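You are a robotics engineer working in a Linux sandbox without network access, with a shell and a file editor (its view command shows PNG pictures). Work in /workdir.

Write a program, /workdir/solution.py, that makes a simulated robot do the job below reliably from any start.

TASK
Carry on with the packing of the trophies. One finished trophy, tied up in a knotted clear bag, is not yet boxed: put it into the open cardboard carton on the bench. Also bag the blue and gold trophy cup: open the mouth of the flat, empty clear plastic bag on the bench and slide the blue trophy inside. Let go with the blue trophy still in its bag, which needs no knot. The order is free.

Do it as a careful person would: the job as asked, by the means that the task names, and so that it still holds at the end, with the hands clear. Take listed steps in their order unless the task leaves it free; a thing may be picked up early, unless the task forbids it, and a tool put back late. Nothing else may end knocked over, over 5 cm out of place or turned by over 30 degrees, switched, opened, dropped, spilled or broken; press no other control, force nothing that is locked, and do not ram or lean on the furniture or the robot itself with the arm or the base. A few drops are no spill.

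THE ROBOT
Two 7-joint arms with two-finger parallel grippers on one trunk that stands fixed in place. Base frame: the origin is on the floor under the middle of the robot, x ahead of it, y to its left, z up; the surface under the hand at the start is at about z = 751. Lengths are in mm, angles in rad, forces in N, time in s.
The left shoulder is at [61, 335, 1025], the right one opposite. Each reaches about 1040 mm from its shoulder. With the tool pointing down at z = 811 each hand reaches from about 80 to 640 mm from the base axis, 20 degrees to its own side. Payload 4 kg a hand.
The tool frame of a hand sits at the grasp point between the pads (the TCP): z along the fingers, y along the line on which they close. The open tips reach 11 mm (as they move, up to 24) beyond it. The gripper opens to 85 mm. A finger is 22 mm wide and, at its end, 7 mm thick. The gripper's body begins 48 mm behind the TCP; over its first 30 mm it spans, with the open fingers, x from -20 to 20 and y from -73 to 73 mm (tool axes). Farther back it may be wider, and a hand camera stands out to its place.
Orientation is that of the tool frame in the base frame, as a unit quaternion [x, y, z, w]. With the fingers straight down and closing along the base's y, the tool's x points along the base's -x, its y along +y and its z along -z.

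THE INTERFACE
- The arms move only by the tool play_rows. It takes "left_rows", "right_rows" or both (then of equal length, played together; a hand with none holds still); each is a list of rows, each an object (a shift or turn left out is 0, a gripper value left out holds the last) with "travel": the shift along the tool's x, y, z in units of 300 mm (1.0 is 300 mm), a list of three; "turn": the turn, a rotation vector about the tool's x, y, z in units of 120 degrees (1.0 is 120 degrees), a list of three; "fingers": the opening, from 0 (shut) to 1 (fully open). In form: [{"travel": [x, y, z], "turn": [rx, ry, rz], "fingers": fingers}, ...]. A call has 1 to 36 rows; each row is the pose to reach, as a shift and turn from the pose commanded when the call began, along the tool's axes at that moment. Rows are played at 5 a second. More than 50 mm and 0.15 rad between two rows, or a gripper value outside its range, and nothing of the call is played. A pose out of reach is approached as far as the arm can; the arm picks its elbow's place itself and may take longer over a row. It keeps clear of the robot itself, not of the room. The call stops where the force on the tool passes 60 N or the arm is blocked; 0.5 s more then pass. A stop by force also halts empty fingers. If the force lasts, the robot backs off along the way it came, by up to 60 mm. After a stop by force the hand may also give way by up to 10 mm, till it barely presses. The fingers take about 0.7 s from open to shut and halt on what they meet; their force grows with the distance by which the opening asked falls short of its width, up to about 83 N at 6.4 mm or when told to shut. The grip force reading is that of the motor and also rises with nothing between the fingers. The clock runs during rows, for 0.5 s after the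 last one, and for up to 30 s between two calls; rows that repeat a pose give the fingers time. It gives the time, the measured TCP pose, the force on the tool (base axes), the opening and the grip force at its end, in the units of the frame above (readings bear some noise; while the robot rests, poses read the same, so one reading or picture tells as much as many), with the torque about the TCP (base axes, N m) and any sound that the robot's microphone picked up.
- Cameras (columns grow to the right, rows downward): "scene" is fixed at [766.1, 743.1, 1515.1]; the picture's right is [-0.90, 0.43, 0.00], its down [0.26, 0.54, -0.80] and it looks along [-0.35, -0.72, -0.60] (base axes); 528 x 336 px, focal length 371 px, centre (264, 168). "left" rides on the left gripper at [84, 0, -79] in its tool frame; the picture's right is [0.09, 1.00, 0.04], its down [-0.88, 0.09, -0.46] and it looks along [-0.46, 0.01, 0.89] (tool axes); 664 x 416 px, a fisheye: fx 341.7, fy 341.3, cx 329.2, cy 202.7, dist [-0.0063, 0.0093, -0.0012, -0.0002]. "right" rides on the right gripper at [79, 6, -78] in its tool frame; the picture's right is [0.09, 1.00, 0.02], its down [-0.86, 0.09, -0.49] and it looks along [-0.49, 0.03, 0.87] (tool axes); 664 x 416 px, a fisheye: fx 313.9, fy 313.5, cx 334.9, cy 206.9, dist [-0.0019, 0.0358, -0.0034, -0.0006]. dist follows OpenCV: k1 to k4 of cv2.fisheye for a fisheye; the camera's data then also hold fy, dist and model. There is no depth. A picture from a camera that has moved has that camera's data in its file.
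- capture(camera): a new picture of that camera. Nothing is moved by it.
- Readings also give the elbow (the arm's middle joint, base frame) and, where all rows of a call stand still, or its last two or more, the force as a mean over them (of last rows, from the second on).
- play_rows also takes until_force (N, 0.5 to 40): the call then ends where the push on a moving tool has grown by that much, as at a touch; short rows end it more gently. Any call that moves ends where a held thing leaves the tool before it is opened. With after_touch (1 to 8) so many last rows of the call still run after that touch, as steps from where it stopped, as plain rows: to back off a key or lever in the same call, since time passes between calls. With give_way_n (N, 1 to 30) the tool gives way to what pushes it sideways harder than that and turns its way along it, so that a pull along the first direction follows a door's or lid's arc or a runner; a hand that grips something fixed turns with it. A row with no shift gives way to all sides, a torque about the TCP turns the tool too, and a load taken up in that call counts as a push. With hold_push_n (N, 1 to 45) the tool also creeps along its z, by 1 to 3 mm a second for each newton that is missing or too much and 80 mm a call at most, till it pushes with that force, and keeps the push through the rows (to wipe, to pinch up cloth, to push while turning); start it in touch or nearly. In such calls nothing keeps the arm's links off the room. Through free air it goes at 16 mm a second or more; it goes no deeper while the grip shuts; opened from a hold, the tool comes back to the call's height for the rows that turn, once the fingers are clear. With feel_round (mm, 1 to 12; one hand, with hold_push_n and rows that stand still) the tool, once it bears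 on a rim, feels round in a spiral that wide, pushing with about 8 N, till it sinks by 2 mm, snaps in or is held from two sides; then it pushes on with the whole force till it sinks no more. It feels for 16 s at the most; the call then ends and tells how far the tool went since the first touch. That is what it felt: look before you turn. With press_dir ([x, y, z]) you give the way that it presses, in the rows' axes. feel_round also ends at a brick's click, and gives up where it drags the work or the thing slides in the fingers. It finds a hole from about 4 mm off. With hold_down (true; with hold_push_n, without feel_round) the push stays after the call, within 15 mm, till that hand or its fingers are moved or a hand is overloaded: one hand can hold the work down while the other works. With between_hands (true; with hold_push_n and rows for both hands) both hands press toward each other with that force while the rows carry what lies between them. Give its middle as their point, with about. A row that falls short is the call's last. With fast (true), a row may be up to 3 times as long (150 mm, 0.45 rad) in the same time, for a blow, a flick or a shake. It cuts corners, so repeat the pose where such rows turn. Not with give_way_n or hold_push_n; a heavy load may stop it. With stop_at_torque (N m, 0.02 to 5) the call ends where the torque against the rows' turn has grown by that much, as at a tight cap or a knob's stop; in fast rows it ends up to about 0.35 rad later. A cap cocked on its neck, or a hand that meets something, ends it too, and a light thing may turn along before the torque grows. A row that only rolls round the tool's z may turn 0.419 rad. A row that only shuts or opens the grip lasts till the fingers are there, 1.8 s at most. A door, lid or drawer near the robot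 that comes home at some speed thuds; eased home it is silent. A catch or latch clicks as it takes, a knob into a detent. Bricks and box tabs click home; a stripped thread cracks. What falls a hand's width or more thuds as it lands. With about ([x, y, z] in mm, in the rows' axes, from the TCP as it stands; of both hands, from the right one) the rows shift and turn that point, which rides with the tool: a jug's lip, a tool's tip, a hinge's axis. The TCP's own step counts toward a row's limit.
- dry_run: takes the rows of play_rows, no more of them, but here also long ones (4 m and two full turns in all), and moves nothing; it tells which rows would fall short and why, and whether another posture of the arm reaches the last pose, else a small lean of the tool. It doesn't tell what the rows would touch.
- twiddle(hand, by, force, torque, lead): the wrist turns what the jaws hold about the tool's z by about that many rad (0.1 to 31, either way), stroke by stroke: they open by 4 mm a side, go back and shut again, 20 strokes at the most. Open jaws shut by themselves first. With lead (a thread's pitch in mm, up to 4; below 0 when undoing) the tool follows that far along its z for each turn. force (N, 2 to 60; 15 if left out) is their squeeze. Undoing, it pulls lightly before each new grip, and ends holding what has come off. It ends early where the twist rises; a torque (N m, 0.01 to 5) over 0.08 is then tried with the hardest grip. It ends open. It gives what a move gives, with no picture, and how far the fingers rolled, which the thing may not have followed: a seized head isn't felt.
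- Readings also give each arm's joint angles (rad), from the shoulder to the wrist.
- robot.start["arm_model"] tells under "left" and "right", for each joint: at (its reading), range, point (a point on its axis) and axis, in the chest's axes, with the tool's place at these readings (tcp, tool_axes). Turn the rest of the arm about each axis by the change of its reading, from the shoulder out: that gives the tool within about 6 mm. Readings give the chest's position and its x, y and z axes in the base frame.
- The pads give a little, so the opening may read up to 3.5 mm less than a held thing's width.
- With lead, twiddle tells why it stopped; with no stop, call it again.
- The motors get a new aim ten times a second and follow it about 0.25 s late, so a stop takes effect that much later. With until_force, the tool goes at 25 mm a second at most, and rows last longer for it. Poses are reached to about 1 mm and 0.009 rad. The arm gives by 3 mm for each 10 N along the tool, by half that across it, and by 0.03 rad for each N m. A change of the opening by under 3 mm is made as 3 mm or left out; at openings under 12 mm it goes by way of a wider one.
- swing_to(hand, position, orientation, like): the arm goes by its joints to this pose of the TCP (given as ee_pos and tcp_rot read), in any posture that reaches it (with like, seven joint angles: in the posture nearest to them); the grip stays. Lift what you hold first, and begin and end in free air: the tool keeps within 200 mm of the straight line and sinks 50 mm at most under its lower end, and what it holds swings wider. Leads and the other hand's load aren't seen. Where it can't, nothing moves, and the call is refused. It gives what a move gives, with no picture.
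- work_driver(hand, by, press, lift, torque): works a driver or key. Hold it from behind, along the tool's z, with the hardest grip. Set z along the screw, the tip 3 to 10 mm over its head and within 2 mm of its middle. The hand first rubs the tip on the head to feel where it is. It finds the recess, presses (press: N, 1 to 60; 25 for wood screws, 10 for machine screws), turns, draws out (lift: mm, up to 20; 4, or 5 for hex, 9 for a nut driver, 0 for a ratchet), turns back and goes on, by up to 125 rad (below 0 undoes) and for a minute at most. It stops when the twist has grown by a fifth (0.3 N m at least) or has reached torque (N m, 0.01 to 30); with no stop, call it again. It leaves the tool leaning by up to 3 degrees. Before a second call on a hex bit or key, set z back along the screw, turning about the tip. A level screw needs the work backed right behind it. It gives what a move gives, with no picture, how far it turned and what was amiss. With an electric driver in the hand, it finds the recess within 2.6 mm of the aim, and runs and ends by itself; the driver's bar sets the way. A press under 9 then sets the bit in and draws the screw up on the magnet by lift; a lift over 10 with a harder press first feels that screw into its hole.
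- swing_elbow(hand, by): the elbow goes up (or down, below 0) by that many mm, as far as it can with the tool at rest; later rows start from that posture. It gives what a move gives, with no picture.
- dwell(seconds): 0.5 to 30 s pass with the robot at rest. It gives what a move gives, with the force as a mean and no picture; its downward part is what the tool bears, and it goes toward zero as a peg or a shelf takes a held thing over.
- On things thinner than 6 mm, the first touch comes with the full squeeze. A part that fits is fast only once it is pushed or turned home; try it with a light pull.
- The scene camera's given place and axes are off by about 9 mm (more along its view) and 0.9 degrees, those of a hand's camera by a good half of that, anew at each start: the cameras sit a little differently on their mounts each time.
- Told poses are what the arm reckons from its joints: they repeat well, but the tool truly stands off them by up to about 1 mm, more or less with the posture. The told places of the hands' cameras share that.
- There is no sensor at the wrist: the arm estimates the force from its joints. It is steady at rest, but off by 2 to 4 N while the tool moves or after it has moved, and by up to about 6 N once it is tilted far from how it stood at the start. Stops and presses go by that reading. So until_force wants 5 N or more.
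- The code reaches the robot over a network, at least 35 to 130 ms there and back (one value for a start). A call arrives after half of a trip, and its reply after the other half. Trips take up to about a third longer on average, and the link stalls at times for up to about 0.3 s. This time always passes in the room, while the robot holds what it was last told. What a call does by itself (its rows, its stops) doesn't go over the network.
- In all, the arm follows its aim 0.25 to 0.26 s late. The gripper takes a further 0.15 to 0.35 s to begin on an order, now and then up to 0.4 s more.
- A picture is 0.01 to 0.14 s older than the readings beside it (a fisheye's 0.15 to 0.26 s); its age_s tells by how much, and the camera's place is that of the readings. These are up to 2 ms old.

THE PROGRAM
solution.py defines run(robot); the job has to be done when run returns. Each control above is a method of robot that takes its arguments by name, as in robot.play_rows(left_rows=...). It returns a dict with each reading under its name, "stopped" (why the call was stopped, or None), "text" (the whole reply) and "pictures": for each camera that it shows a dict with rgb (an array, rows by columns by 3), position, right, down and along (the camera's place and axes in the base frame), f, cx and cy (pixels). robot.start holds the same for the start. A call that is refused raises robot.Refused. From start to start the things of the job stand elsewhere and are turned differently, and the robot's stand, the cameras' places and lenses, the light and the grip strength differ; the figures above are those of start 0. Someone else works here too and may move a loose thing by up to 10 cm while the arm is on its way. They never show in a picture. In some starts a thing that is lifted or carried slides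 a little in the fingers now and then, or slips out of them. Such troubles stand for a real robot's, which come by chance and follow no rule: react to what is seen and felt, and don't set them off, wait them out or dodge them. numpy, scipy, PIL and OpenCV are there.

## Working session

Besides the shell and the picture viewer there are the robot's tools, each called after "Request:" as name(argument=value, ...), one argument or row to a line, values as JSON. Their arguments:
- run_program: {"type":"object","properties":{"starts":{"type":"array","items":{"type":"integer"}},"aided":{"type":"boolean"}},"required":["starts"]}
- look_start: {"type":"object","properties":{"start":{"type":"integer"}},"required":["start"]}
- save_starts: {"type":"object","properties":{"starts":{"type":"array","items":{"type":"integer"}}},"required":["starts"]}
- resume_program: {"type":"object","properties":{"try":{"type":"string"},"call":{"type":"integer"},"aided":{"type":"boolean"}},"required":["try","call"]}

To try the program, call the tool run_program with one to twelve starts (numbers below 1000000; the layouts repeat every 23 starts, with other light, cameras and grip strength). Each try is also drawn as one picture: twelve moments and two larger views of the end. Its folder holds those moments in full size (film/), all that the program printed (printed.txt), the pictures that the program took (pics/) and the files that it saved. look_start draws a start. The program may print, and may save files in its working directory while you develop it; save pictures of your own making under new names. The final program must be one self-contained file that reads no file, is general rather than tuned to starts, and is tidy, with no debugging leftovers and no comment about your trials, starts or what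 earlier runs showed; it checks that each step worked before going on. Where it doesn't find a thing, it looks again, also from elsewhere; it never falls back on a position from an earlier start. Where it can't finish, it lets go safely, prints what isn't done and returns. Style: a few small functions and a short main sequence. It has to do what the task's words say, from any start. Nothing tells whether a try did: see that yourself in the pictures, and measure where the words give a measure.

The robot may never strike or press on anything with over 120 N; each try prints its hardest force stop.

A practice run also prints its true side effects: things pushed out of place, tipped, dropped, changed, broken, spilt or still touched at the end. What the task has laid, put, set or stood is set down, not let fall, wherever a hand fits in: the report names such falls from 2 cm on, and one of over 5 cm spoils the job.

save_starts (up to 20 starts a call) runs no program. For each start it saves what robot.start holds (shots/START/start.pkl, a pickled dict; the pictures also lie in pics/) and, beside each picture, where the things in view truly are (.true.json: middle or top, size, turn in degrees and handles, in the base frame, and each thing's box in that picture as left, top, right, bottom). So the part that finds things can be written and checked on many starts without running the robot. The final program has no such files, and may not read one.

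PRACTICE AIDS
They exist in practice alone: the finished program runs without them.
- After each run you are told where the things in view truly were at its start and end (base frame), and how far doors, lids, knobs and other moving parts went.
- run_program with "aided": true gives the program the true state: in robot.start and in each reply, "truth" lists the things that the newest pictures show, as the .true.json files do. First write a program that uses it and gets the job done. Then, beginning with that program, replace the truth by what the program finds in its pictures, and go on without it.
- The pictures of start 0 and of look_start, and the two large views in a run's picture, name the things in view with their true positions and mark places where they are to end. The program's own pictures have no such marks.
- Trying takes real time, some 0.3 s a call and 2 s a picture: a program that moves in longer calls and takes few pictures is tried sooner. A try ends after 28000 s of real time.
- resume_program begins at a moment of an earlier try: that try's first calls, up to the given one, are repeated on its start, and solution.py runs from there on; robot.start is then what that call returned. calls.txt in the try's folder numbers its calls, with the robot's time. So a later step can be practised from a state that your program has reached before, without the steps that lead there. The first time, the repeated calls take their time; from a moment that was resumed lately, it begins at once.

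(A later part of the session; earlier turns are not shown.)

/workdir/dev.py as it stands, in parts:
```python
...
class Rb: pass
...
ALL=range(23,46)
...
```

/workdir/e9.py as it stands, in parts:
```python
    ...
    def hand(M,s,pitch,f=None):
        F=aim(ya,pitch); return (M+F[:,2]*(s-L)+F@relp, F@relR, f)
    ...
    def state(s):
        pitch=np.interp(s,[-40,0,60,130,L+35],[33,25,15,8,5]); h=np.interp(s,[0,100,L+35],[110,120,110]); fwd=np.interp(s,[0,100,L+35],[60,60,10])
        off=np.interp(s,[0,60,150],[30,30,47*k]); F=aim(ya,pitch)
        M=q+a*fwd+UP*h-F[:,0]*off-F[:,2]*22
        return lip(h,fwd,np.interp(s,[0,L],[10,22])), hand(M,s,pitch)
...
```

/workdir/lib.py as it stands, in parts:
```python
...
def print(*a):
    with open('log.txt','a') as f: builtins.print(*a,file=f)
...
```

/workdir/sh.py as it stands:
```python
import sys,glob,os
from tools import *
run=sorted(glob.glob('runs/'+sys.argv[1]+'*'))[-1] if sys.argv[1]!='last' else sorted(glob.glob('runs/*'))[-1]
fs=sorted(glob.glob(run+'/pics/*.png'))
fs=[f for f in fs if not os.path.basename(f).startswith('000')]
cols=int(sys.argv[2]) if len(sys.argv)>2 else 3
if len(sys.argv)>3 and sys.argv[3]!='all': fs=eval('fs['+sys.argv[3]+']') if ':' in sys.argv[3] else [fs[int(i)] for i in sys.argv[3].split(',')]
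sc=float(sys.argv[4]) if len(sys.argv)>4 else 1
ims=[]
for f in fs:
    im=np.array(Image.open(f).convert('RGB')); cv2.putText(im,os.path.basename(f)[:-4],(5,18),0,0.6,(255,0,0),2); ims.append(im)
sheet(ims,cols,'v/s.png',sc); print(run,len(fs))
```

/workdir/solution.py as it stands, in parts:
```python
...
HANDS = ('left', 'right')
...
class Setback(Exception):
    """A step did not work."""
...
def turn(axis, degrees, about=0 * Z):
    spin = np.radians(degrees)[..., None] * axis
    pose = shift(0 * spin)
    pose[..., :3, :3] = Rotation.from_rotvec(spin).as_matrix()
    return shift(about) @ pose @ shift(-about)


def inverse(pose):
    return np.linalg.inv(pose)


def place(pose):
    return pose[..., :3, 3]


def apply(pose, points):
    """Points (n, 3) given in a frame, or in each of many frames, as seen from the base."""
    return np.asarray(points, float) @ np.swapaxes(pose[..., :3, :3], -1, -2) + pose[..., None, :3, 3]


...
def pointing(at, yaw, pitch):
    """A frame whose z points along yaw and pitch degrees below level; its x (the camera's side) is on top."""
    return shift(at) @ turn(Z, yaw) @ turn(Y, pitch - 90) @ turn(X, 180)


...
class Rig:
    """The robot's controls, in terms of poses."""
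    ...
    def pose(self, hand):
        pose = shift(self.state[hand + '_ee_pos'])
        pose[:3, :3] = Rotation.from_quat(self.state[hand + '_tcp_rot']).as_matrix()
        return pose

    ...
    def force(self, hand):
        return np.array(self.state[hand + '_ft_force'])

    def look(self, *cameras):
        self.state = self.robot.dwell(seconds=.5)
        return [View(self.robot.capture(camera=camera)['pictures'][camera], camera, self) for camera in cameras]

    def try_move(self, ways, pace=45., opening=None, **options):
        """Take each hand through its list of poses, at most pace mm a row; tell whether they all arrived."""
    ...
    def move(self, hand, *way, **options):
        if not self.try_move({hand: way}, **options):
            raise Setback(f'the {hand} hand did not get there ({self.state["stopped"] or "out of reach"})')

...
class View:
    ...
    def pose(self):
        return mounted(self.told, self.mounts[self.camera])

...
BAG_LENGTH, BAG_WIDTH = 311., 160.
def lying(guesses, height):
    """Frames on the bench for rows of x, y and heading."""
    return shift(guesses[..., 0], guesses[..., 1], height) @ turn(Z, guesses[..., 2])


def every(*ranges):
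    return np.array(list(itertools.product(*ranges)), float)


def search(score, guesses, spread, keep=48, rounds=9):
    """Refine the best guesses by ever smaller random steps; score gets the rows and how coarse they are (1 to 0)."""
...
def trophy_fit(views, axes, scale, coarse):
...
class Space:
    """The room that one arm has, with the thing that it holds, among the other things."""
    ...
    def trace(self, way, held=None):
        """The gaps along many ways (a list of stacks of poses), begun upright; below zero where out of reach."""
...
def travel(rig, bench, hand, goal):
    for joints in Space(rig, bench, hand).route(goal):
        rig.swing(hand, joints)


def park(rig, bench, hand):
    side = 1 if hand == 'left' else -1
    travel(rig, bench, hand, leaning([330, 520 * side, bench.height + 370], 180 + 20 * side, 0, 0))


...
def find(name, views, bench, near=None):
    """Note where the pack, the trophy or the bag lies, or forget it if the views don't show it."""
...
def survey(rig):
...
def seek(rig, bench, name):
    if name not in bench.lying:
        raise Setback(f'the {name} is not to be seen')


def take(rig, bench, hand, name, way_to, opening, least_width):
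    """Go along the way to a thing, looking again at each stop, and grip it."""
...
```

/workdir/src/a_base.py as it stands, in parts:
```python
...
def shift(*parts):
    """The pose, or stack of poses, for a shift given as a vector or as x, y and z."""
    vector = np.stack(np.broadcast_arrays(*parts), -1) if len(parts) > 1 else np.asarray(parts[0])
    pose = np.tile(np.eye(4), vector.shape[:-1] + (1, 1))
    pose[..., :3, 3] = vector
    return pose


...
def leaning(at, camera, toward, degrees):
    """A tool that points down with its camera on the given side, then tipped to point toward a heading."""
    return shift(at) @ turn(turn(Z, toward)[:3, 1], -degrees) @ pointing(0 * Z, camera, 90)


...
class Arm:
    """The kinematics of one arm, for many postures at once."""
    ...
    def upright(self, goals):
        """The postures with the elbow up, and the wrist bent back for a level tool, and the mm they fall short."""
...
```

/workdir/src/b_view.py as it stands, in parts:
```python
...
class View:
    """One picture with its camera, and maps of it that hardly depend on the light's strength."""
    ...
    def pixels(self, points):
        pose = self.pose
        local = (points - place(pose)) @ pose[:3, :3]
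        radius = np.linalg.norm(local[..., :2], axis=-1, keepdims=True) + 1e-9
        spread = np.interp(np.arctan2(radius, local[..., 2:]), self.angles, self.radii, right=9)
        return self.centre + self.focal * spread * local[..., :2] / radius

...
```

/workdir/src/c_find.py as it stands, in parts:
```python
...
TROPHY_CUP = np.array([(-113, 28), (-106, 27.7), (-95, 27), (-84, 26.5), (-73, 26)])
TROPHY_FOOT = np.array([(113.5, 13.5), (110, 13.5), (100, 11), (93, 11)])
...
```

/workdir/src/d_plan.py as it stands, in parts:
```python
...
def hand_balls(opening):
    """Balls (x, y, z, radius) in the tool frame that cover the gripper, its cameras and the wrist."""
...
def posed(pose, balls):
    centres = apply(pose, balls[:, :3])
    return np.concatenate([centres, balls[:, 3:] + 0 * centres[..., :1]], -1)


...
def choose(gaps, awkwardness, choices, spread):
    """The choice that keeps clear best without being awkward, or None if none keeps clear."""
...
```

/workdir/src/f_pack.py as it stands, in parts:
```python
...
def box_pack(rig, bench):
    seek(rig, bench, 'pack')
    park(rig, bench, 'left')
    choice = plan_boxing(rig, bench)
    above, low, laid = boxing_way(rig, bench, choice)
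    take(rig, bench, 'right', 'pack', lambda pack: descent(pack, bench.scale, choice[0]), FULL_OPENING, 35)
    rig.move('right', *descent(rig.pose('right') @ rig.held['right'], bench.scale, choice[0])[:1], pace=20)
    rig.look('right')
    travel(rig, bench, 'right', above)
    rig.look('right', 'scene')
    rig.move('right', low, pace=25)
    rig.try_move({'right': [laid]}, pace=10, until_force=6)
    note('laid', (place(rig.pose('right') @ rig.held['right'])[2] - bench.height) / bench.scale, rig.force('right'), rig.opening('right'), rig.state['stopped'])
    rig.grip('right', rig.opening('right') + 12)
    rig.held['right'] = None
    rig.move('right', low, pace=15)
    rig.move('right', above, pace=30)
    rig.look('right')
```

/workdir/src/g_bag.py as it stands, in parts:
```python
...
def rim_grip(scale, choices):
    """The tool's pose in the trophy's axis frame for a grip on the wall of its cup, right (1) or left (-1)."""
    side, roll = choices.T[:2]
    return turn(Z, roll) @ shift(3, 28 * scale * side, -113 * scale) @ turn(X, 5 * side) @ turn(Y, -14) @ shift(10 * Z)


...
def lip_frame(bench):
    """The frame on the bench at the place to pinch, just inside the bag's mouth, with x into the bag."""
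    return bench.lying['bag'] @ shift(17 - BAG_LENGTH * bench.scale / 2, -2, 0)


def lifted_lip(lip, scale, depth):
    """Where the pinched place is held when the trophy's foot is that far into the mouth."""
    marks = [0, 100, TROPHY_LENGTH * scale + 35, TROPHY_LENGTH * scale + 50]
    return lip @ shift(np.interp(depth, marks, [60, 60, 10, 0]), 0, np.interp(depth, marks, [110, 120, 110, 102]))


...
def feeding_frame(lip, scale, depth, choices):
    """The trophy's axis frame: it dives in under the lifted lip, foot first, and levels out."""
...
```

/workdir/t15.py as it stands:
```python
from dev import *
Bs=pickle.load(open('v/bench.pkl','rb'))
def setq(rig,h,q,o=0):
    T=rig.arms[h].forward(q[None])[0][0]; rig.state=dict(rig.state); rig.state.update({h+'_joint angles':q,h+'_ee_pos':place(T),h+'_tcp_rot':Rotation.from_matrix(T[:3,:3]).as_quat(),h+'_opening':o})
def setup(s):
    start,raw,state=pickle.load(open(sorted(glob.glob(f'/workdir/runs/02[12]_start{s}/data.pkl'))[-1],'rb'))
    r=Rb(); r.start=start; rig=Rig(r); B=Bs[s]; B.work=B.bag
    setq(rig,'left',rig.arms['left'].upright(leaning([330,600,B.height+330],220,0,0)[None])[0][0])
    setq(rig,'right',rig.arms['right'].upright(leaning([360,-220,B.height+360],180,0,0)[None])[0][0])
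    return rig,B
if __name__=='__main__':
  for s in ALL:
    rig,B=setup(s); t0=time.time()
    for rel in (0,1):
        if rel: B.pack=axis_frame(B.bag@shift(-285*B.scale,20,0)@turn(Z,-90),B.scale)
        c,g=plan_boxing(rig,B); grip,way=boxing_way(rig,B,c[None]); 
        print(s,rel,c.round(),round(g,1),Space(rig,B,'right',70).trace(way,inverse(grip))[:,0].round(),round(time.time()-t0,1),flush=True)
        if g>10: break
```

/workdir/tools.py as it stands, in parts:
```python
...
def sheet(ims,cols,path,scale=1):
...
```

```bash
cd /workdir && cat > t20.py <<'EOF'
from t15 import *
for s in ALL:
    rig,B=setup(s); B.lying=dict(bag=B.bag,trophy=B.trophy); k=B.scale; lip=lip_frame(B); arm=rig.arms['left']
    out=[]
    for d in (0,100,227*k+50):
        ls=np.arange(-6,30,1.)
        P=np.array([lifted_lip(lip,k,d)@leaning(0*Z,185,180,l)@shift(-24*Z) for l in ls])
        q,sh=arm.upright(P); out+= [ls[(sh<.5)&(q[:,5]<1.955)].max()]
    print(s,np.array(out),end=' | ')
print()
for s in (23,27):
  rig,B=setup(s); B.lying=dict(bag=B.bag,trophy=B.trophy); k=B.scale; lip=lip_frame(B)
  for side in (1,-1):
    c=np.array([side,0,0,0,0.]); d=227*k+50
    R=posed(feeding_frame(lip,k,d,c)@rim_grip(k,c),hand_balls(24))
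    o=[]
    for l in (0,5,10,15,22):
        L=posed(lifted_lip(lip,k,d)@leaning(0*Z,185,180,l)@shift(-24*Z),hand_balls(0))
        D=cdist(R[:,:3],L[:,:3])-R[:,3:]-L[:,3]; o.append((l,round(D.min()),np.unravel_index(D.argmin(),D.shape)))
    print(s,side,[(a,b,int(c[0]),int(c[1])) for a,b,c in o])
EOF
python t20.py
```

```text
23 [21. 21. 29.] | 24 [11. 10. 20.] | 25 [13. 12. 22.] | 26 [11. 10. 20.] | 27 [-4. -5.  7.] | 28 [10.  9. 20.] | 29 [15. 15. 25.] | 30 [17. 16. 26.] | 31 [12. 11. 21.] | 32 [25. 24. 29.] | 33 [12. 11. 21.] | 34 [23. 22. 29.] | 35 [29. 29. 29.] | 36 [25. 25. 29.] | 37 [20. 19. 29.] | 38 [ 8.  7. 18.] | 39 [ 8.  7. 18.] | 40 [19. 18. 29.] | 41 [12. 12. 25.] | 42 [21. 20. 29.] | 43 [29. 29. 29.] | 44 [12. 11. 21.] | 45 [18. 17. 28.] | 
23 1 [(0, -9, 14, 2), (5, -5, 14, 2), (10, -1, 14, 2), (15, 4, 14, 2), (22, 10, 14, 2)]
23 -1 [(0, -12, 14, 6), (5, -7, 14, 6), (10, -3, 14, 6), (15, 2, 14, 6), (22, 8, 14, 6)]
27 1 [(0, -6, 14, 2), (5, -2, 14, 2), (10, 2, 14, 2), (15, 6, 14, 2), (22, 12, 14, 1)]
27 -1 [(0, -8, 14, 6), (5, -4, 14, 6), (10, 0, 14, 6), (15, 4, 14, 6), (22, 10, 14, 6)]
```

```bash
cd /workdir && cat > src/g_bag.py <<'EOF'


# ---------------------------------------------------------------- bagging the trophy

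TROPHY_LENGTH = 227.
RIM_OPENING = 24.
READY_DEPTH = -40.


def rim_grip(scale, choices):
    """The tool's pose in the trophy's axis frame for a grip on the wall of its cup, right (1) or left (-1)."""
    side, roll = choices.T[:2]
    return turn(Z, roll) @ shift(3, 28 * scale * side, -113 * scale) @ turn(X, 5 * side) @ turn(Y, -14) @ shift(10 * Z)


def rim_way(trophy, scale, choices):
    grip = trophy @ rim_grip(scale, choices)
    return [shift(80 * Z) @ grip @ shift(-45 * Z), grip @ shift(-58 * Z), grip]


class Mouth:
    """Poses at the bag's mouth; depth is how far the trophy's foot has gone into it."""

    def __init__(self, rig, bench):
        self.scale, self.length = bench.scale, TROPHY_LENGTH * bench.scale
        self.lip = bench.lying['bag'] @ shift(17 - BAG_LENGTH * bench.scale / 2, -2, 0)
        for self.lean in range(22, 0, -2):
            if rig.arms['left'].upright(self.holding(0)[None])[1] < 1:
                break
        self.deepest = self.length + 32 + .8 * self.lean

    def lifted(self, depth):
        marks = [0, 100, self.length + 35, self.length + 50]
        return self.lip @ shift(np.interp(depth, marks, [60, 60, 10, 0]), 0, np.interp(depth, marks, [110, 120, 110, 102]))

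    def pinching(self, height):
        return self.lip @ leaning(height * Z, 185, 0, 0)

    def holding(self, depth):
        lean = self.lean - np.interp(depth, [100, self.length + 35], [11, 0])
        return self.lifted(depth) @ leaning(0 * Z, 185, 180, lean) @ shift(-24 * Z)

    def waiting(self):
        """The trophy's axis frame before the mouth, clear of the pinching hand."""
        return self.lip @ pointing([-110, 0, 45], 0, 45) @ shift(-self.length / 2 * Z)

    def feeding(self, depth, choices):
        """The trophy's axis frame: it dives in under the lifted lip, foot first, and levels out."""
        roll, skew = choices.T[2:4]
        pitch = np.interp(depth, [READY_DEPTH, 0, 60, 130, self.length + 35], [33, 25, 15, 8, 5])
        below = np.interp(depth, [60, 150], [34, 51 * self.scale])
        return self.lifted(depth) @ pointing(0 * Z, skew, pitch) @ shift(-below, 0, depth - 22 - self.length / 2) @ turn(Z, roll)


def carrying_way(rig, grip, mouth, choices):
    """The tool's way up from the grip and low along the front of the bench, its wrist circling the shoulder."""
    back, first_swing, first_yaw, second_yaw, out, up = choices.T[4:]
    foot = shift(*rig.arms['right'].shoulder[:2], mouth.lip[2, 3] + up)
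    reach = max(330, mouth.lip[0, 3] - 230) + out
    stops = (first_swing - 8, first_yaw + 90, 20, 205), (38, second_yaw + 70, 20, 205), (80, 20, 26, 260)
    return [shift(-back, 30, 70) @ grip] + [
        foot @ turn(Z, swing) @ shift(reach, 0, height) @ pointing(0 * Z, yaw - swing, pitch) @ shift(310 * Z)
        for swing, yaw, pitch, height in stops]


def plan_bagging(rig, bench):
    mouth, space = Mouth(rig, bench), Space(rig, bench, 'right', RIM_OPENING, 'trophy')

    def gaps(choices):
        grip, way = rim_grip(bench.scale, choices), rim_way(bench.lying['trophy'], bench.scale, choices)
        feeding = [mouth.feeding(depth, choices) @ grip for depth in (READY_DEPTH, 0, 60, 130, mouth.deepest)]
        carrying = carrying_way(rig, way[-1], mouth, choices) + [mouth.waiting() @ grip, feeding[0]]
        picked, joints = space.trace(way)
        carried, joints = space.trace(carrying, inverse(grip), joints)
        return np.vstack([picked, carried, space.trace(feeding, None, joints)[0]])

    choices = every([1, -1], [-20, 0, 20], [0], [0], [0, 40], [-10, 0], [0, 20], [0, 15], [0], [0, 70])
    return choose(gaps, lambda rows: rows[:, 1:] / [10, 8, 2.5, 40, 15, 15, 15, 30, 40], choices,
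                  [0, 6, 6, 2, 15, 6, 6, 6, 12, 20])


def pinch_lip(rig, bench, mouth):
    """Pinch up the upper sheet of the bag at its mouth with the left hand and lift it."""
    opening = 42 * bench.scale
    rig.grip('left', opening)
    travel(rig, bench, 'left', mouth.pinching(150) @ shift(-30 * X))
    before = bench.lying['bag']
    now = find('bag', rig.look('left'), bench, before)
    bench.lying['bag'] = before
    rig.move('left', mouth.pinching(50), pace=30)
    rig.move('left', mouth.pinching(28))
    rig.grip('left', opening, 5, hold_push_n=4)
    rig.grip('left', 0, hold_push_n=4)
    note('pinch', rig.opening('left'), rig.force('left'), place(rig.pose('left'))[2] - bench.height)
    rig.try_move({'left': [mouth.pinching(80)]}, pace=15)
    note('lifted', rig.opening('left'), rig.state['stopped'])
    if rig.opening('left') < .7:
        raise Setback('the fingers did not catch the lip of the bag')
    rig.move('left', mouth.holding(READY_DEPTH), pace=15)


def measure_held(rig, bench):
    """Note how the trophy sits in the right hand, as the cameras show it."""
    views, tool, held = rig.look(*HANDS), rig.pose('right'), rig.held['right']

    def slid(guesses):
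        return shift(guesses[..., :3]) @ turn(X, guesses[..., 3]) @ turn(Y, guesses[..., 4]) @ held

    best, fit = search(lambda guesses, coarse: trophy_fit(views, tool @ slid(guesses), bench.scale, coarse / 2),
                       every([-6, 0, 6], [0], [-6, 0, 6, 12], range(-9, 10, 3), range(-30, 16, 3)), [3, 2, 3, 2, 2], keep=12)
    note('in hand', best, fit, 'foot moves', apply(slid(best) - held, [113 * bench.scale * Z]))
    keep('held', views, tool, held, slid(best))
    rig.held['right'] = slid(best)


def feed(rig, mouth, choice):
    """Slide the trophy in under the lifted lip while the left hand draws the lip over it."""
    grip = inverse(rig.held['right'])
    for depths in np.split(np.linspace(READY_DEPTH, mouth.deepest, 42), 7):
        ways = {'left': [mouth.holding(depth) for depth in depths],
                'right': [mouth.feeding(depth, choice) @ grip for depth in depths]}
        arrived = rig.try_move(ways, pace=20)
        note('feed', depths[-1].round(), arrived, rig.state['stopped'], [(rig.opening(h), rig.force(h)) for h in HANDS])
        rig.look(*HANDS)
        if not arrived or rig.opening('left') < .7 or np.linalg.norm(rig.force('left')) > 14:
            raise Setback('the trophy did not slide into the bag')


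def bag_trophy(rig, bench):
    seek(rig, bench, 'trophy')
    seek(rig, bench, 'bag')
    park(rig, bench, 'left')
    choice, mouth = plan_bagging(rig, bench), Mouth(rig, bench)
    take(rig, bench, 'right', 'trophy', lambda trophy: rim_way(trophy, bench.scale, choice), RIM_OPENING, 3)
    rig.move('right', *carrying_way(rig, rig.pose('right'), mouth, choice), pace=30)
    rig.move('right', mouth.waiting() @ inverse(rig.held['right']), pace=20)
    note('waiting', rig.joints('right'), mouth.lean)
    keep('state', rig, bench, choice, mouth)
    for _ in range(3):
        try:
            pinch_lip(rig, bench, mouth)
            break
        except Setback as trouble:
            note(trouble)
    rig.look(*HANDS)
    rig.move('right', mouth.feeding(READY_DEPTH, choice) @ inverse(rig.held['right']), pace=15)
    measure_held(rig, bench)
    keep('state', rig, bench, choice, mouth)
    feed(rig, mouth, choice)
    rig.grip('right', RIM_OPENING - 2)
    rig.held['right'] = None
    rig.move('right', rig.pose('right') @ shift(-80 * Z), pace=12)
    rig.look(*HANDS)
    rig.grip('left', 30)
    rig.move('left', shift(100 * Z) @ rig.pose('left'), mouth.pinching(250) @ shift(-110 * X), pace=20)
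    keep('final', rig.look(*HANDS), mouth)
EOF
cat > dbg.py <<'EOF'

import time, pickle, copy
np.set_printoptions(precision=2, suppress=True, linewidth=200)
T0 = time.time()
KEPT = []
def note(*a):
    with open('log.txt', 'a') as f: print(round(time.time() - T0), *a, file=f)
def plain(x):
    if isinstance(x, View): return ('View', {k: v for k, v in vars(x).items() if k in ('camera', 'mounts', 'told', 'focal', 'centre', 'angles', 'radii', 'rgb', 'usable')})
    if isinstance(x, Rig): return ('Rig', dict(state={k: v for k, v in x.state.items() if k != 'pictures'}, mounts=x.mounts, held=x.held, arms={h: vars(a) for h, a in x.arms.items()}))
    if isinstance(x, Mouth): return ('Mouth', vars(x))
    if isinstance(x, (list, tuple)): return [plain(y) for y in x]
    return x
def keep(name, *a):
    KEPT.append(name)
    pickle.dump(plain(a), open(f'{name}{KEPT.count(name)}.pkl', 'wb'))
    if isinstance(a[0], Rig): note('kept', name, KEPT.count(name), 'at time', a[0].state['time'])
EOF
cat > e16.py <<'EOF'

def run(robot):
    rig=Rig(robot); bench=survey(rig); box_pack(rig,bench); bag_trophy(rig,bench)
EOF
python - <<'EOF'
s=open('/workdir/src/f_pack.py').read()
s=s.replace("""    rig.look('right')
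    travel(rig, bench, 'right', above)
    rig.look('right', 'scene')
""","""    keep('lifted', rig, bench, rig.look('right'))
    travel(rig, bench, 'right', above)
    keep('above', rig, bench, rig.look('right', 'scene'))
""").replace("""    rig.move('right', above, pace=30)
    rig.look('right')
""","""    rig.move('right', above, pace=30)
    keep('boxed', rig, bench, rig.look('right'))
""")
open('/workdir/src/f_pack.py','w').write(s)
EOF
cat > t18.py <<'EOF'
from t15 import *
import dev
dev.note=lambda t,c,g: print(c,g.min())
for s in (23,24,27,30,41,44):
    rig,B=setup(s); B.lying=dict(bag=B.bag,trophy=B.trophy); t0=time.time()
    print(s,Mouth(rig,B).lean,end=' ')
    c=plan_bagging(rig,B); print(time.time()-t0)
EOF
python t18.py; cat src/*.py dbg.py e16.py > solution.py
```

```text
23 22 [-1. -0.  0. -0. -5.  0.  4.  1. -5. -7.] 30.0
8.381367683410645
24 22 [ 1.  4.  0.  0. -4. -1.  0. -0. 10. 27.] 30.0
8.13519024848938
27 6 [ 1.  3. -0.  0. -2. -1.  1. -0.  0.  1.] 30.0
8.07886004447937
30 22 [ -1.  -3.   9.  -1.  10.  10.  13.  13. -12. -19.] -15.0
8.641672372817993
41 22 [ -1. -17.  -3.  -0.  38. -23.  14.   3. -11. 102.] 26.0
8.260173082351685
44 22 [-1.  5.  1.  1. -2.  1. -2.  2. 13. 25.] 28.0
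8.274348735809326
```

Request:
run_program(
  starts=[23,24],
)

```text
start 23: the program crashed; ended at 215 s after 118 calls; force stops 0; side effects: bag was pushed out of place; stock cup is still touched; bag is still touched; picture: runs/025_start23/film.png
truly, at the start (base frame, mm): knotted trophy pack middle [364.0, 293.0, 775.0], turned -1.0 degrees; packing carton middle [704.0, -302.0, 822.0], turned -83.0 degrees; trophy cup middle [398.0, -217.0, 783.0], turned 86.0 degrees; clear plastic bag middle [660.0, 24.0, 753.0]; packing carton near flap middle [512.0, -327.0, 944.0], turned to 140.3 degrees (shut 0.0, open 140.0); packing carton left flap middle [680.0, -119.0, 953.0], turned to 125.1 degrees (shut 0.0, open 125.0); trophy cup middle [585.0, 314.0, 783.0], turned -104.0 degrees; trophy lid middle [626.0, -193.0, 794.0], turned -68.0 degrees; bagged trophy middle [640.0, -308.0, 788.0]; trophy cup middle [641.0, -311.0, 790.0], turned -68.0 degrees; packing carton right flap middle [724.0, -462.0, 963.0], turned to 104.0 degrees (shut 0.0, open 110.0)
truly, at the end (base frame, mm): knotted trophy pack middle [701.0, -317.0, 783.0], turned -170.0 degrees; packing carton middle [704.0, -302.0, 822.0], turned -83.0 degrees; trophy cup middle [584.0, 30.0, 820.0], turned 72.0 degrees; clear plastic bag middle [705.0, 24.0, 828.0]; packing carton left flap middle [680.0, -119.0, 952.0], turned to 125.2 degrees (shut 0.0, open 125.0); trophy cup middle [585.0, 314.0, 783.0], turned -104.0 degrees; trophy cup middle [833.0, 188.0, 792.0], turned 157.0 degrees; bagged trophy middle [635.0, -310.0, 781.0]; trophy cup middle [629.0, -311.0, 790.0], turned -63.0 degrees; packing carton near flap middle [511.0, -327.0, 944.0], turned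 to 140.4 degrees (shut 0.0, open 140.0); bagged trophy middle [775.0, -290.0, 782.0]; weighing tray middle [922.0, -42.0, 771.0], turned -4.0 degrees; shallow crate middle [845.0, 305.0, 803.0], turned -4.0 degrees; trophy cup middle [847.0, 304.0, 791.0], turned -14.0 degrees; trophy lid middle [951.0, 179.0, 796.0], turned 157.0 degrees
truly, parts that move: packing carton near flap turns from 0 (shut) to 140 (open) degrees: 140.3 at the start, 140.3 to 140.4 on the way, 140.4 at the end; packing carton left flap turns from 0 (shut) to 125 (open) degrees: 125.1 at the start, 125.1 to 125.2 on the way, 125.2 at the end; packing carton right flap turns from 0 (shut) to 110 (open) degrees: 104 at the start, 104 to 104.1 on the way, 104.1 at the end; packing carton rear flap turns from 0 (shut) to 110 (open) degrees: 96 at the start, 96 to 96 on the way, 96 at the end; stapler arm turns from 0 (shut) to 9 (open) degrees: -0 at the start, -0 to -0 on the way, -0 at the end
Traceback (most recent call last):
  File "solution.py", line 951, in run
    rig=Rig(robot); bench=survey(rig); box_pack(rig,bench); bag_trophy(rig,bench)
                                                            ~~~~~~~~~~^^^^^^^^^^^
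  File "solution.py", line 924, in bag_trophy
    feed(rig, mouth, choice)
    ~~~~^^^^^^^^^^^^^^^^^^^^
  File "solution.py", line 901, in feed
    raise Setback('the trophy did not slide into the bag')
<run_path>.Setback: the trophy did not slide into the bag

start 24: the program crashed; ended at 208 s after 120 calls; force stops 0; side effects: stock cup is still touched; bag is still touched; picture: runs/025_start24/film.png
truly, at the start (base frame, mm): knotted trophy pack middle [386.0, 374.0, 891.0], turned 9.0 degrees; packing carton middle [770.0, -505.0, 945.0], turned -13.0 degrees; trophy cup middle [406.0, -204.0, 901.0], turned 90.0 degrees; clear plastic bag middle [725.0, 93.0, 867.0]; packing carton left flap middle [566.0, -457.0, 1093.0], turned to 125.1 degrees (shut 0.0, open 125.0)
truly, at the end (base frame, mm): packing carton middle [770.0, -505.0, 945.0], turned -13.0 degrees; trophy cup middle [688.0, 92.0, 909.0], turned -12.0 degrees; clear plastic bag middle [728.0, 93.0, 896.0]; trophy cup middle [614.0, 414.0, 901.0], turned -99.0 degrees; trophy cup middle [906.0, 293.0, 910.0], turned 161.0 degrees
truly, parts that move: packing carton left flap turns from 0 (shut) to 125 (open) degrees: 125.1 at the start, 125.1 to 125.2 on the way, 125.2 at the end; packing carton rear flap turns from 0 (shut) to 110 (open) degrees: 96 at the start, 96 to 96 on the way, 96 at the end; packing carton near flap turns from 0 (shut) to 140 (open) degrees: 140.3 at the start, 140.3 to 140.4 on the way, 140.4 at the end; packing carton right flap turns from 0 (shut) to 110 (open) degrees: 104 at the start, 104 to 104.1 on the way, 104.1 at the end
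Traceback (most recent call last):
  File "solution.py", line 951, in run
    rig=Rig(robot); bench=survey(rig); box_pack(rig,bench); bag_trophy(rig,bench)
                                                            ~~~~~~~~~~^^^^^^^^^^^
  File "solution.py", line 924, in bag_trophy
    feed(rig, mouth, choice)
    ~~~~^^^^^^^^^^^^^^^^^^^^
  File "solution.py", line 901, in feed
    raise Setback('the trophy did not slide into the bag')
<run_path>.Setback: the trophy did not slide into the bag
```

```bash
cd /workdir && cut -c1-220 runs/025_start23/log.txt; cut -c1-220 runs/025_start24/log.txt | tail -17; python sh.py 025_start23 4 9: 0.55; cp v/s.png v/s1.png; python sh.py 025_start24 4 -12: 0.55
```

```text
52 find bag 0.72 [655.47  24.17 751.46] None
55 find pack 0.79 [358.4  291.16 777.47] None
57 find trophy 0.62 [ 397.03 -218.47  777.47] None
92 choice [ 10. 180.  -2.   1.  -1.   1.   3.  12.   4.  10.] [30. 30. 30. 30. 30. 30. 29. 30. 30. 30. 30. 19. 18. 18. 18.]
111 find pack 0.99 [357.46 279.64 777.47] (array([ 1.21, -0.23, 11.49]), array([ 0.05, -0.  , -0.01]))
116 find pack 0.85 [357.   286.45 777.47] (array([-0.71,  0.8 , -6.74]), array([-0.05, -0.  ,  0.01]))
121 take True None
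125 held 51.7 53.2
132 kept lifted 1 at time 83.6
157 kept above 1 at time 97.7
204 laid 39.116678278012365 [-0.4  0.6  0.4] 47.5 stopped in row 8 (right hand): the force on the tool changed by as much as was asked; the commanded pose now lies on the row's line, as far along as the tool got
238 kept boxed 1 at time 111.1
245 choice [-1. -1.  0. -0.  3. -2.  3. -1. -7. -7.] [30. 30. 30. 30. 30. 30. 30. 30. 30. 30. 30. 30. 30. 30. 30. 30. 30. 30. 30. 30. 30. 30. 30. 30. 30. 30. 30. 30. 30. 30. 30. 30. 30. 30. 30. 30. 30. 30. 30.]
278 find trophy 0.57 [ 396.05 -216.39  777.47] (array([ 0.23, -0.8 ,  2.14]), array([-0.02,  0.  ,  0.  ]))
282 find trophy 0.52 [ 399.49 -220.46  777.47] (array([-0.45,  3.18, -4.25]), array([ 0.06,  0.  , -0.01]))
287 take True None
289 held 6.5 62.6
308 waiting [ 0.8   0.84 -1.23  1.68 -1.97 -1.69  0.78] 22
308 kept state 1 at time 158.0
349 find bag 0.54 [654.46  27.05 751.46] (array([-1.24,  2.79,  0.  ]), array([0.  , 0.  , 0.02]))
382 pinch 1.6 [0.9 0.5 3.3] 25.035132436659296
391 lifted 1.6 None
427 in hand [10.01  5.09 -3.95  1.64 -9.91] 0.4135001703161293 foot moves [[-27.34  -1.16   2.  ]]
427 kept state 2 at time 198.2
440 feed -1.0 True None [(1.6, array([-0.6, -0.5,  0.1])), (4.9, array([-5.1, -0.2,  0.1]))]
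458 feed 45.0 True None [(1.6, array([-0.6,  1.5,  0. ])), (4.9, array([-5.2, -0.9, -0.1]))]
475 feed 91.0 True None [(1.6, array([-0.4,  1.6, -1.1])), (4.9, array([-6.1,  0.4,  0.6]))]
496 feed 138.0 True None [(1.6, array([ 9.2, -1.5, -5.2])), (4.9, array([-15.5,   2.1,   4.3]))]
529 feed 184.0 False None [(1.6, array([ 23.7,  -2.9, -10.1])), (5.2, array([-30.9,   3.8,   9.7]))]
265 find trophy 0.55 [ 406.13 -209.65  894.73] (array([-0.21, -7.74, -2.02]), array([-0.08,  0.  ,  0.01]))
270 take True None
272 held 6.0 52.5
289 waiting [ 1.29  0.17 -0.16  1.7  -2.52 -1.17  1.45] 22
289 kept state 1 at time 146.0
330 find bag 0.38 [717.41  90.48 865.33] (array([-1.3 , -2.27,  0.  ]), array([0., 0., 0.]))
350 pinch 0.8 [ 0.5 -0.3  3.5] 24.472437986108616
356 lifted 0.8 None
387 in hand [ 8.89 -5.55 -2.17 -1.09 -2.21] 0.4342104443009351 foot moves [[-0.44 -0.94  0.08]]
387 kept state 2 at time 185.2
396 feed 2.0 True None [(0.8, array([-1.1,  0.3,  1.2])), (5.5, array([ 2.2,  4. , -2.4]))]
412 feed 53.0 True None [(0.8, array([ 0.1,  1.8, -0.3])), (5.5, array([1.5, 4.1, 0.1]))]
430 feed 104.0 True None [(0.8, array([-1.4, -0.6, -0.4])), (5.5, array([ 1.7,  3.9, -0.1]))]
449 feed 154.0 True None [(0.8, array([-0.1,  0.2,  0.7])), (5.5, array([ 2.2,  1. , -0.9]))]
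467 feed 205.0 True None [(0.8, array([-1.8,  0.9, -0.2])), (5.5, array([ 0.3,  3.9, -0.7]))]
486 feed 256.0 True None [(0.8, array([-1.8, -0.9,  0.5])), (5.5, array([ 2.7,  3.4, -1.6]))]
499 feed 306.0 False None [(0.8, array([-1.8, -1.1,  0.1])), (5.5, array([ 2.2,  3.4, -1. ]))]
runs/025_start23 23
runs/025_start24 12
```

View /workdir/v/s1.png

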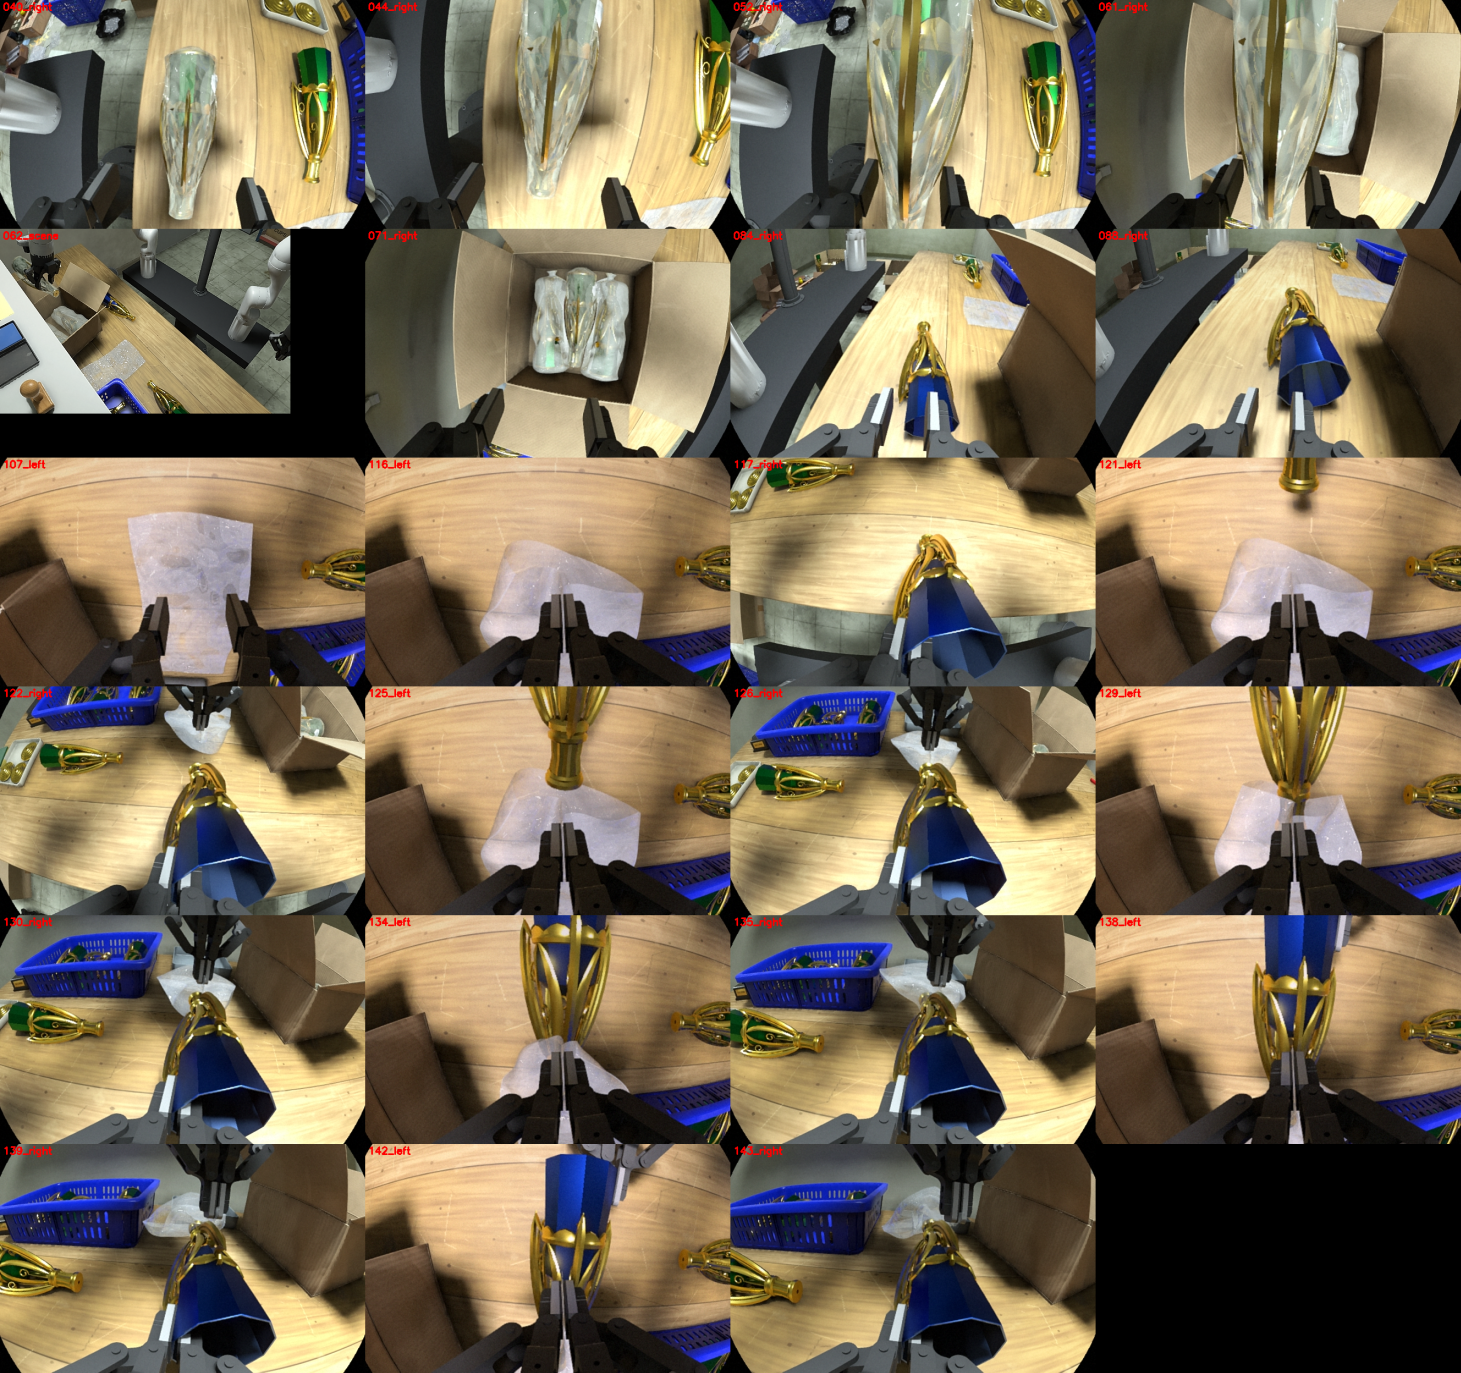

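View /workdir/v/s.png

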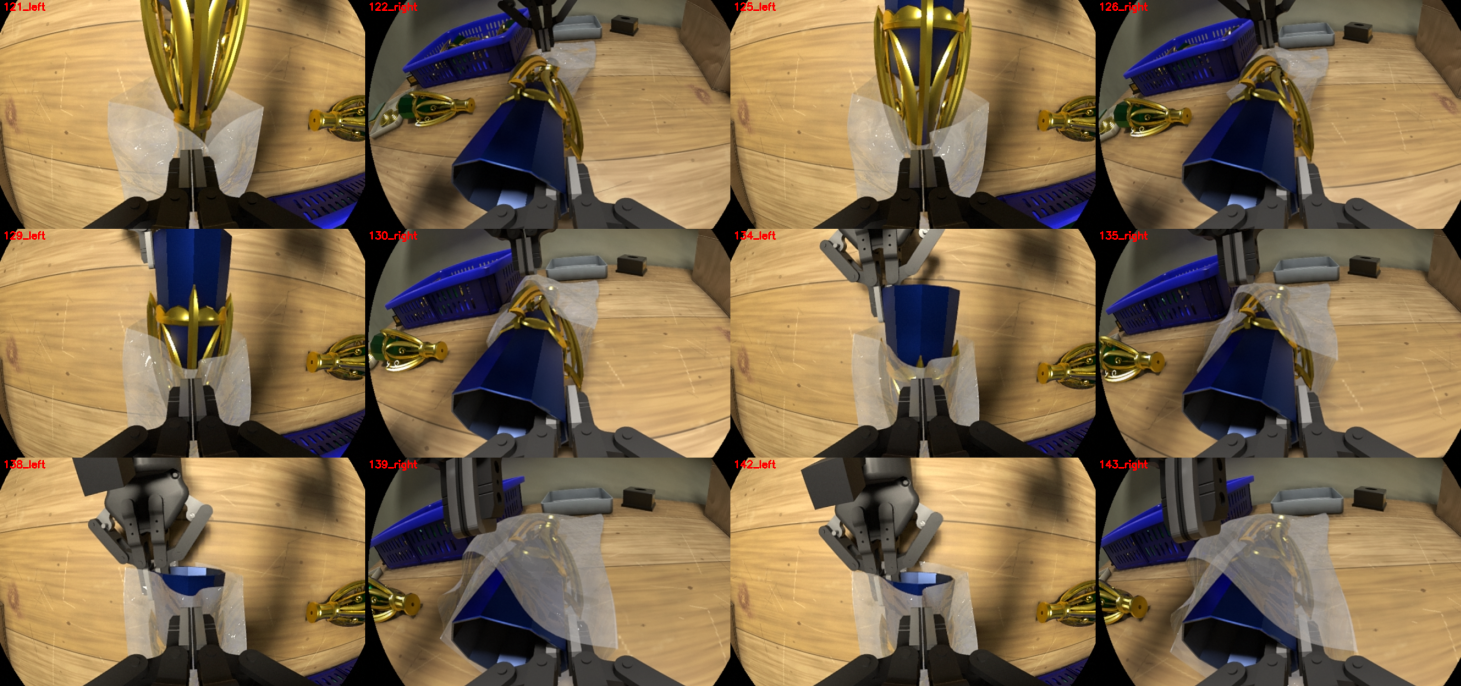

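```bash
cd /workdir && tail -5 runs/025_start24/calls.txt | cut -c1-400; ls runs/025_start24; cat >> dev.py <<'EOF'
def revive(x):
    if isinstance(x,tuple) and x and x[0]=='View':
        d=x[1]; r=Rb(); r.mounts=d['mounts']
        v=View(dict(position=d['told'][:3,3],right=d['told'][:3,0],down=d['told'][:3,1],along=d['told'][:3,2],f=1,cx=0,cy=0,rgb=d['rgb']),'scene',r); vars(v).update(d); return v
    if isinstance(x,tuple) and x and x[0]=='Rig':
        g=Rig.__new__(Rig); vars(g).update(x[1]); g.arms={}
        for h,a in x[1]['arms'].items(): g.arms[h]=Arm.__new__(Arm); vars(g.arms[h]).update(a)
        return g
    if isinstance(x,tuple) and x and x[0]=='Mouth':
        m=Mouth.__new__(Mouth); vars(m).update(x[1]); return m
    if isinstance(x,list): return [revive(y) for y in x]
    return x
def load(run,name): return revive(pickle.load(open(f'/workdir/runs/{run}/{name}.pkl','rb')))
def keep(*a): pass
def dots(im,v,pts,col,r=1):
    for p in v.pixels(np.reshape(pts,(-1,3))):
        if np.abs(p).max()<3000: cv2.circle(im,(int(round(p[0])),int(round(p[1]))),r,col,-1)
def ring(ax,z,r,n=32): a=np.linspace(0,2*np.pi,n,endpoint=False); return apply(ax,np.c_[r*np.cos(a),r*np.sin(a),z+0*a])
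EOF
cat > t21.py <<'EOF'
from dev import *
import json
ims=[]
for run,tr in (('025_start23',[584,30,820]),('025_start24',[688,92,909])):
    views,tool,h0,h1=load(run,'held1'); rig,B,c,m=load(run,'state2'); k=B.scale
    j=json.load(open(f'runs/{run}/pics/143_right.json')); T=shift(j['position']); T[:3,:3]=np.transpose([j['right'],j['down'],j['along']])
    tool2=T@inverse(views[1].told)@tool
    print(place(tool2@h0),place(tool2@h1),tr)
    for v in views:
        im=v.rgb.copy()
        for h,col in ((h0,(255,0,0)),(h1,(0,255,0))):
            for z,r in (TROPHY_CUP[0],TROPHY_CUP[-1],TROPHY_FOOT[0]): dots(im,v,ring(tool@h,z*k,r*k),col)
        ims.append(im)
sheet(ims,2,'v/s.png',1)
EOF
python t21.py
```

```text
116 205.7 s capture
117 206.6 s play_rows
118 207.7 s dwell
119 207.8 s capture
120 208.1 s capture
above1.pkl
boxed1.pkl
calls.txt
film
film.png
held1.pkl
lifted1.pkl
log.txt
pics
printed.txt
solution.py
state1.pkl
state2.pkl
[585.75  30.91 825.47] [583.52  28.95 817.61] [584, 30, 820]
[685.17  88.79 903.66] [685.4   91.82 908.26] [688, 92, 909]
```

View /workdir/v/s.png

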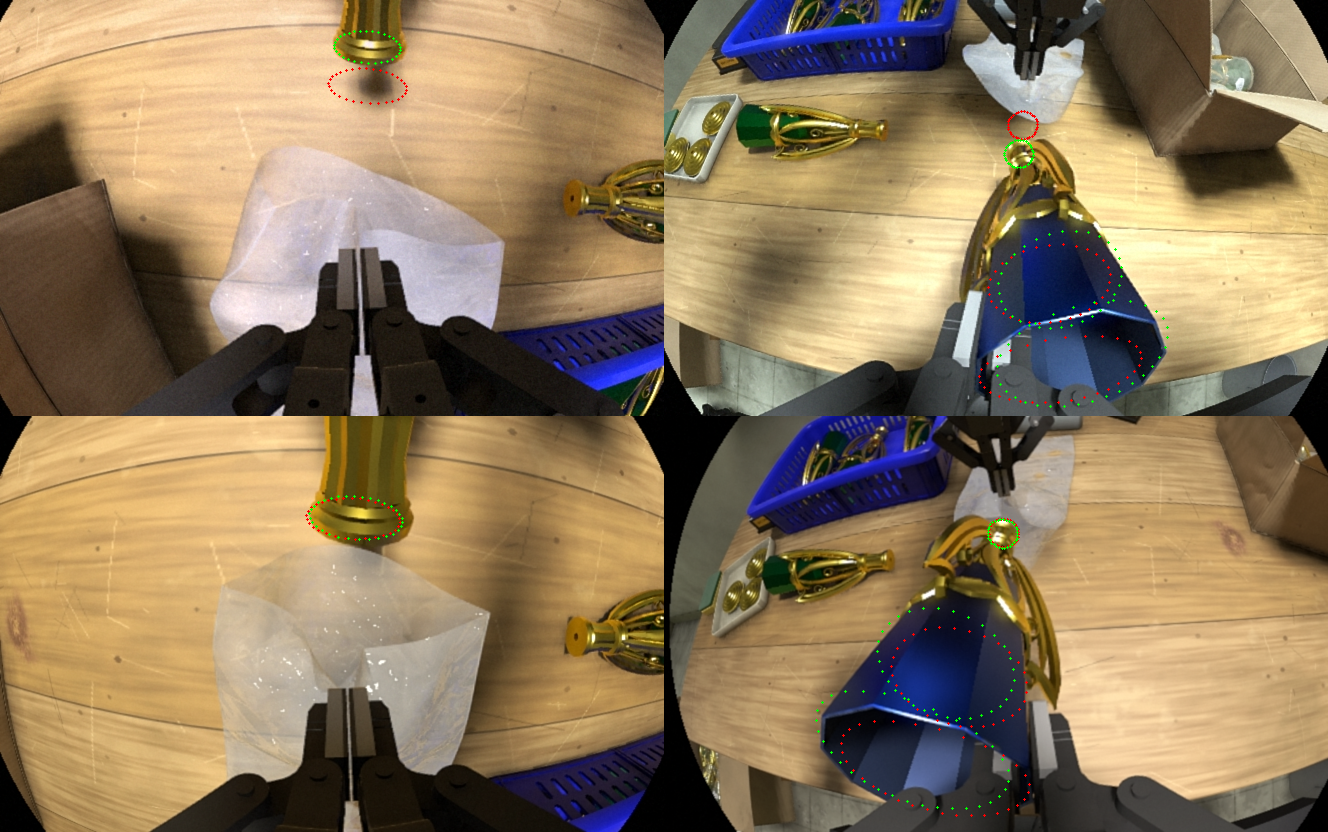

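```bash
cd /workdir && cat > crop.py <<'EOF'
import sys,glob
from tools import *
# usage: crop.py cols zoom  run:pic:x:y ...   (crop 260x220 about x,y)
ims=[];z=float(sys.argv[2])
for a in sys.argv[3:]:
    r,p,x,y=a.split(':'); f=glob.glob(f'runs/{r}*/pics/{p}_*.png')[0]
    im=np.array(Image.open(f).convert('RGB')); w,h=int(480/z),int(400/z)
    c=cv2.getRectSubPix(im,(w,h),(float(x),float(y))); c=cv2.resize(c,(480,400),interpolation=cv2.INTER_CUBIC); cv2.putText(c,r+' '+p,(5,18),0,0.6,(255,0,0),2); ims.append(c)
sheet(ims,int(sys.argv[1]),'v/s.png',1)
EOF
python crop.py 3 2.5 025_start23:122:365:80 025_start23:126:365:100 025_start23:130:365:130 025_start23:135:365:140 025_start24:114:330:80 025_start24:118:330:100; cp v/s.png v/s1.png; python crop.py 3 1.5 025_start23:125:355:220 025_start23:129:355:220 025_start23:134:355:220; ls runs/025_start24/pics | tail -36 | grep png | tr '\n' ' '
```

```text
108_left.png 109_right.png 112_left.png 113_right.png 116_left.png 117_right.png 121_left.png 122_right.png 125_left.png 126_right.png 129_left.png 130_right.png 134_left.png 135_right.png 138_left.png 139_right.png 142_left.png 143_right.png Traceback (most recent call last):
  File "/workdir/crop.py", line 6, in <module>
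    r,p,x,y=a.split(':'); f=glob.glob(f'runs/{r}*/pics/{p}_*.png')[0]
                            ~~~~~~~~~~~~~~~~~~~~~~~~~~~~~~~~~~~~~~^^^
IndexError: list index out of range
```

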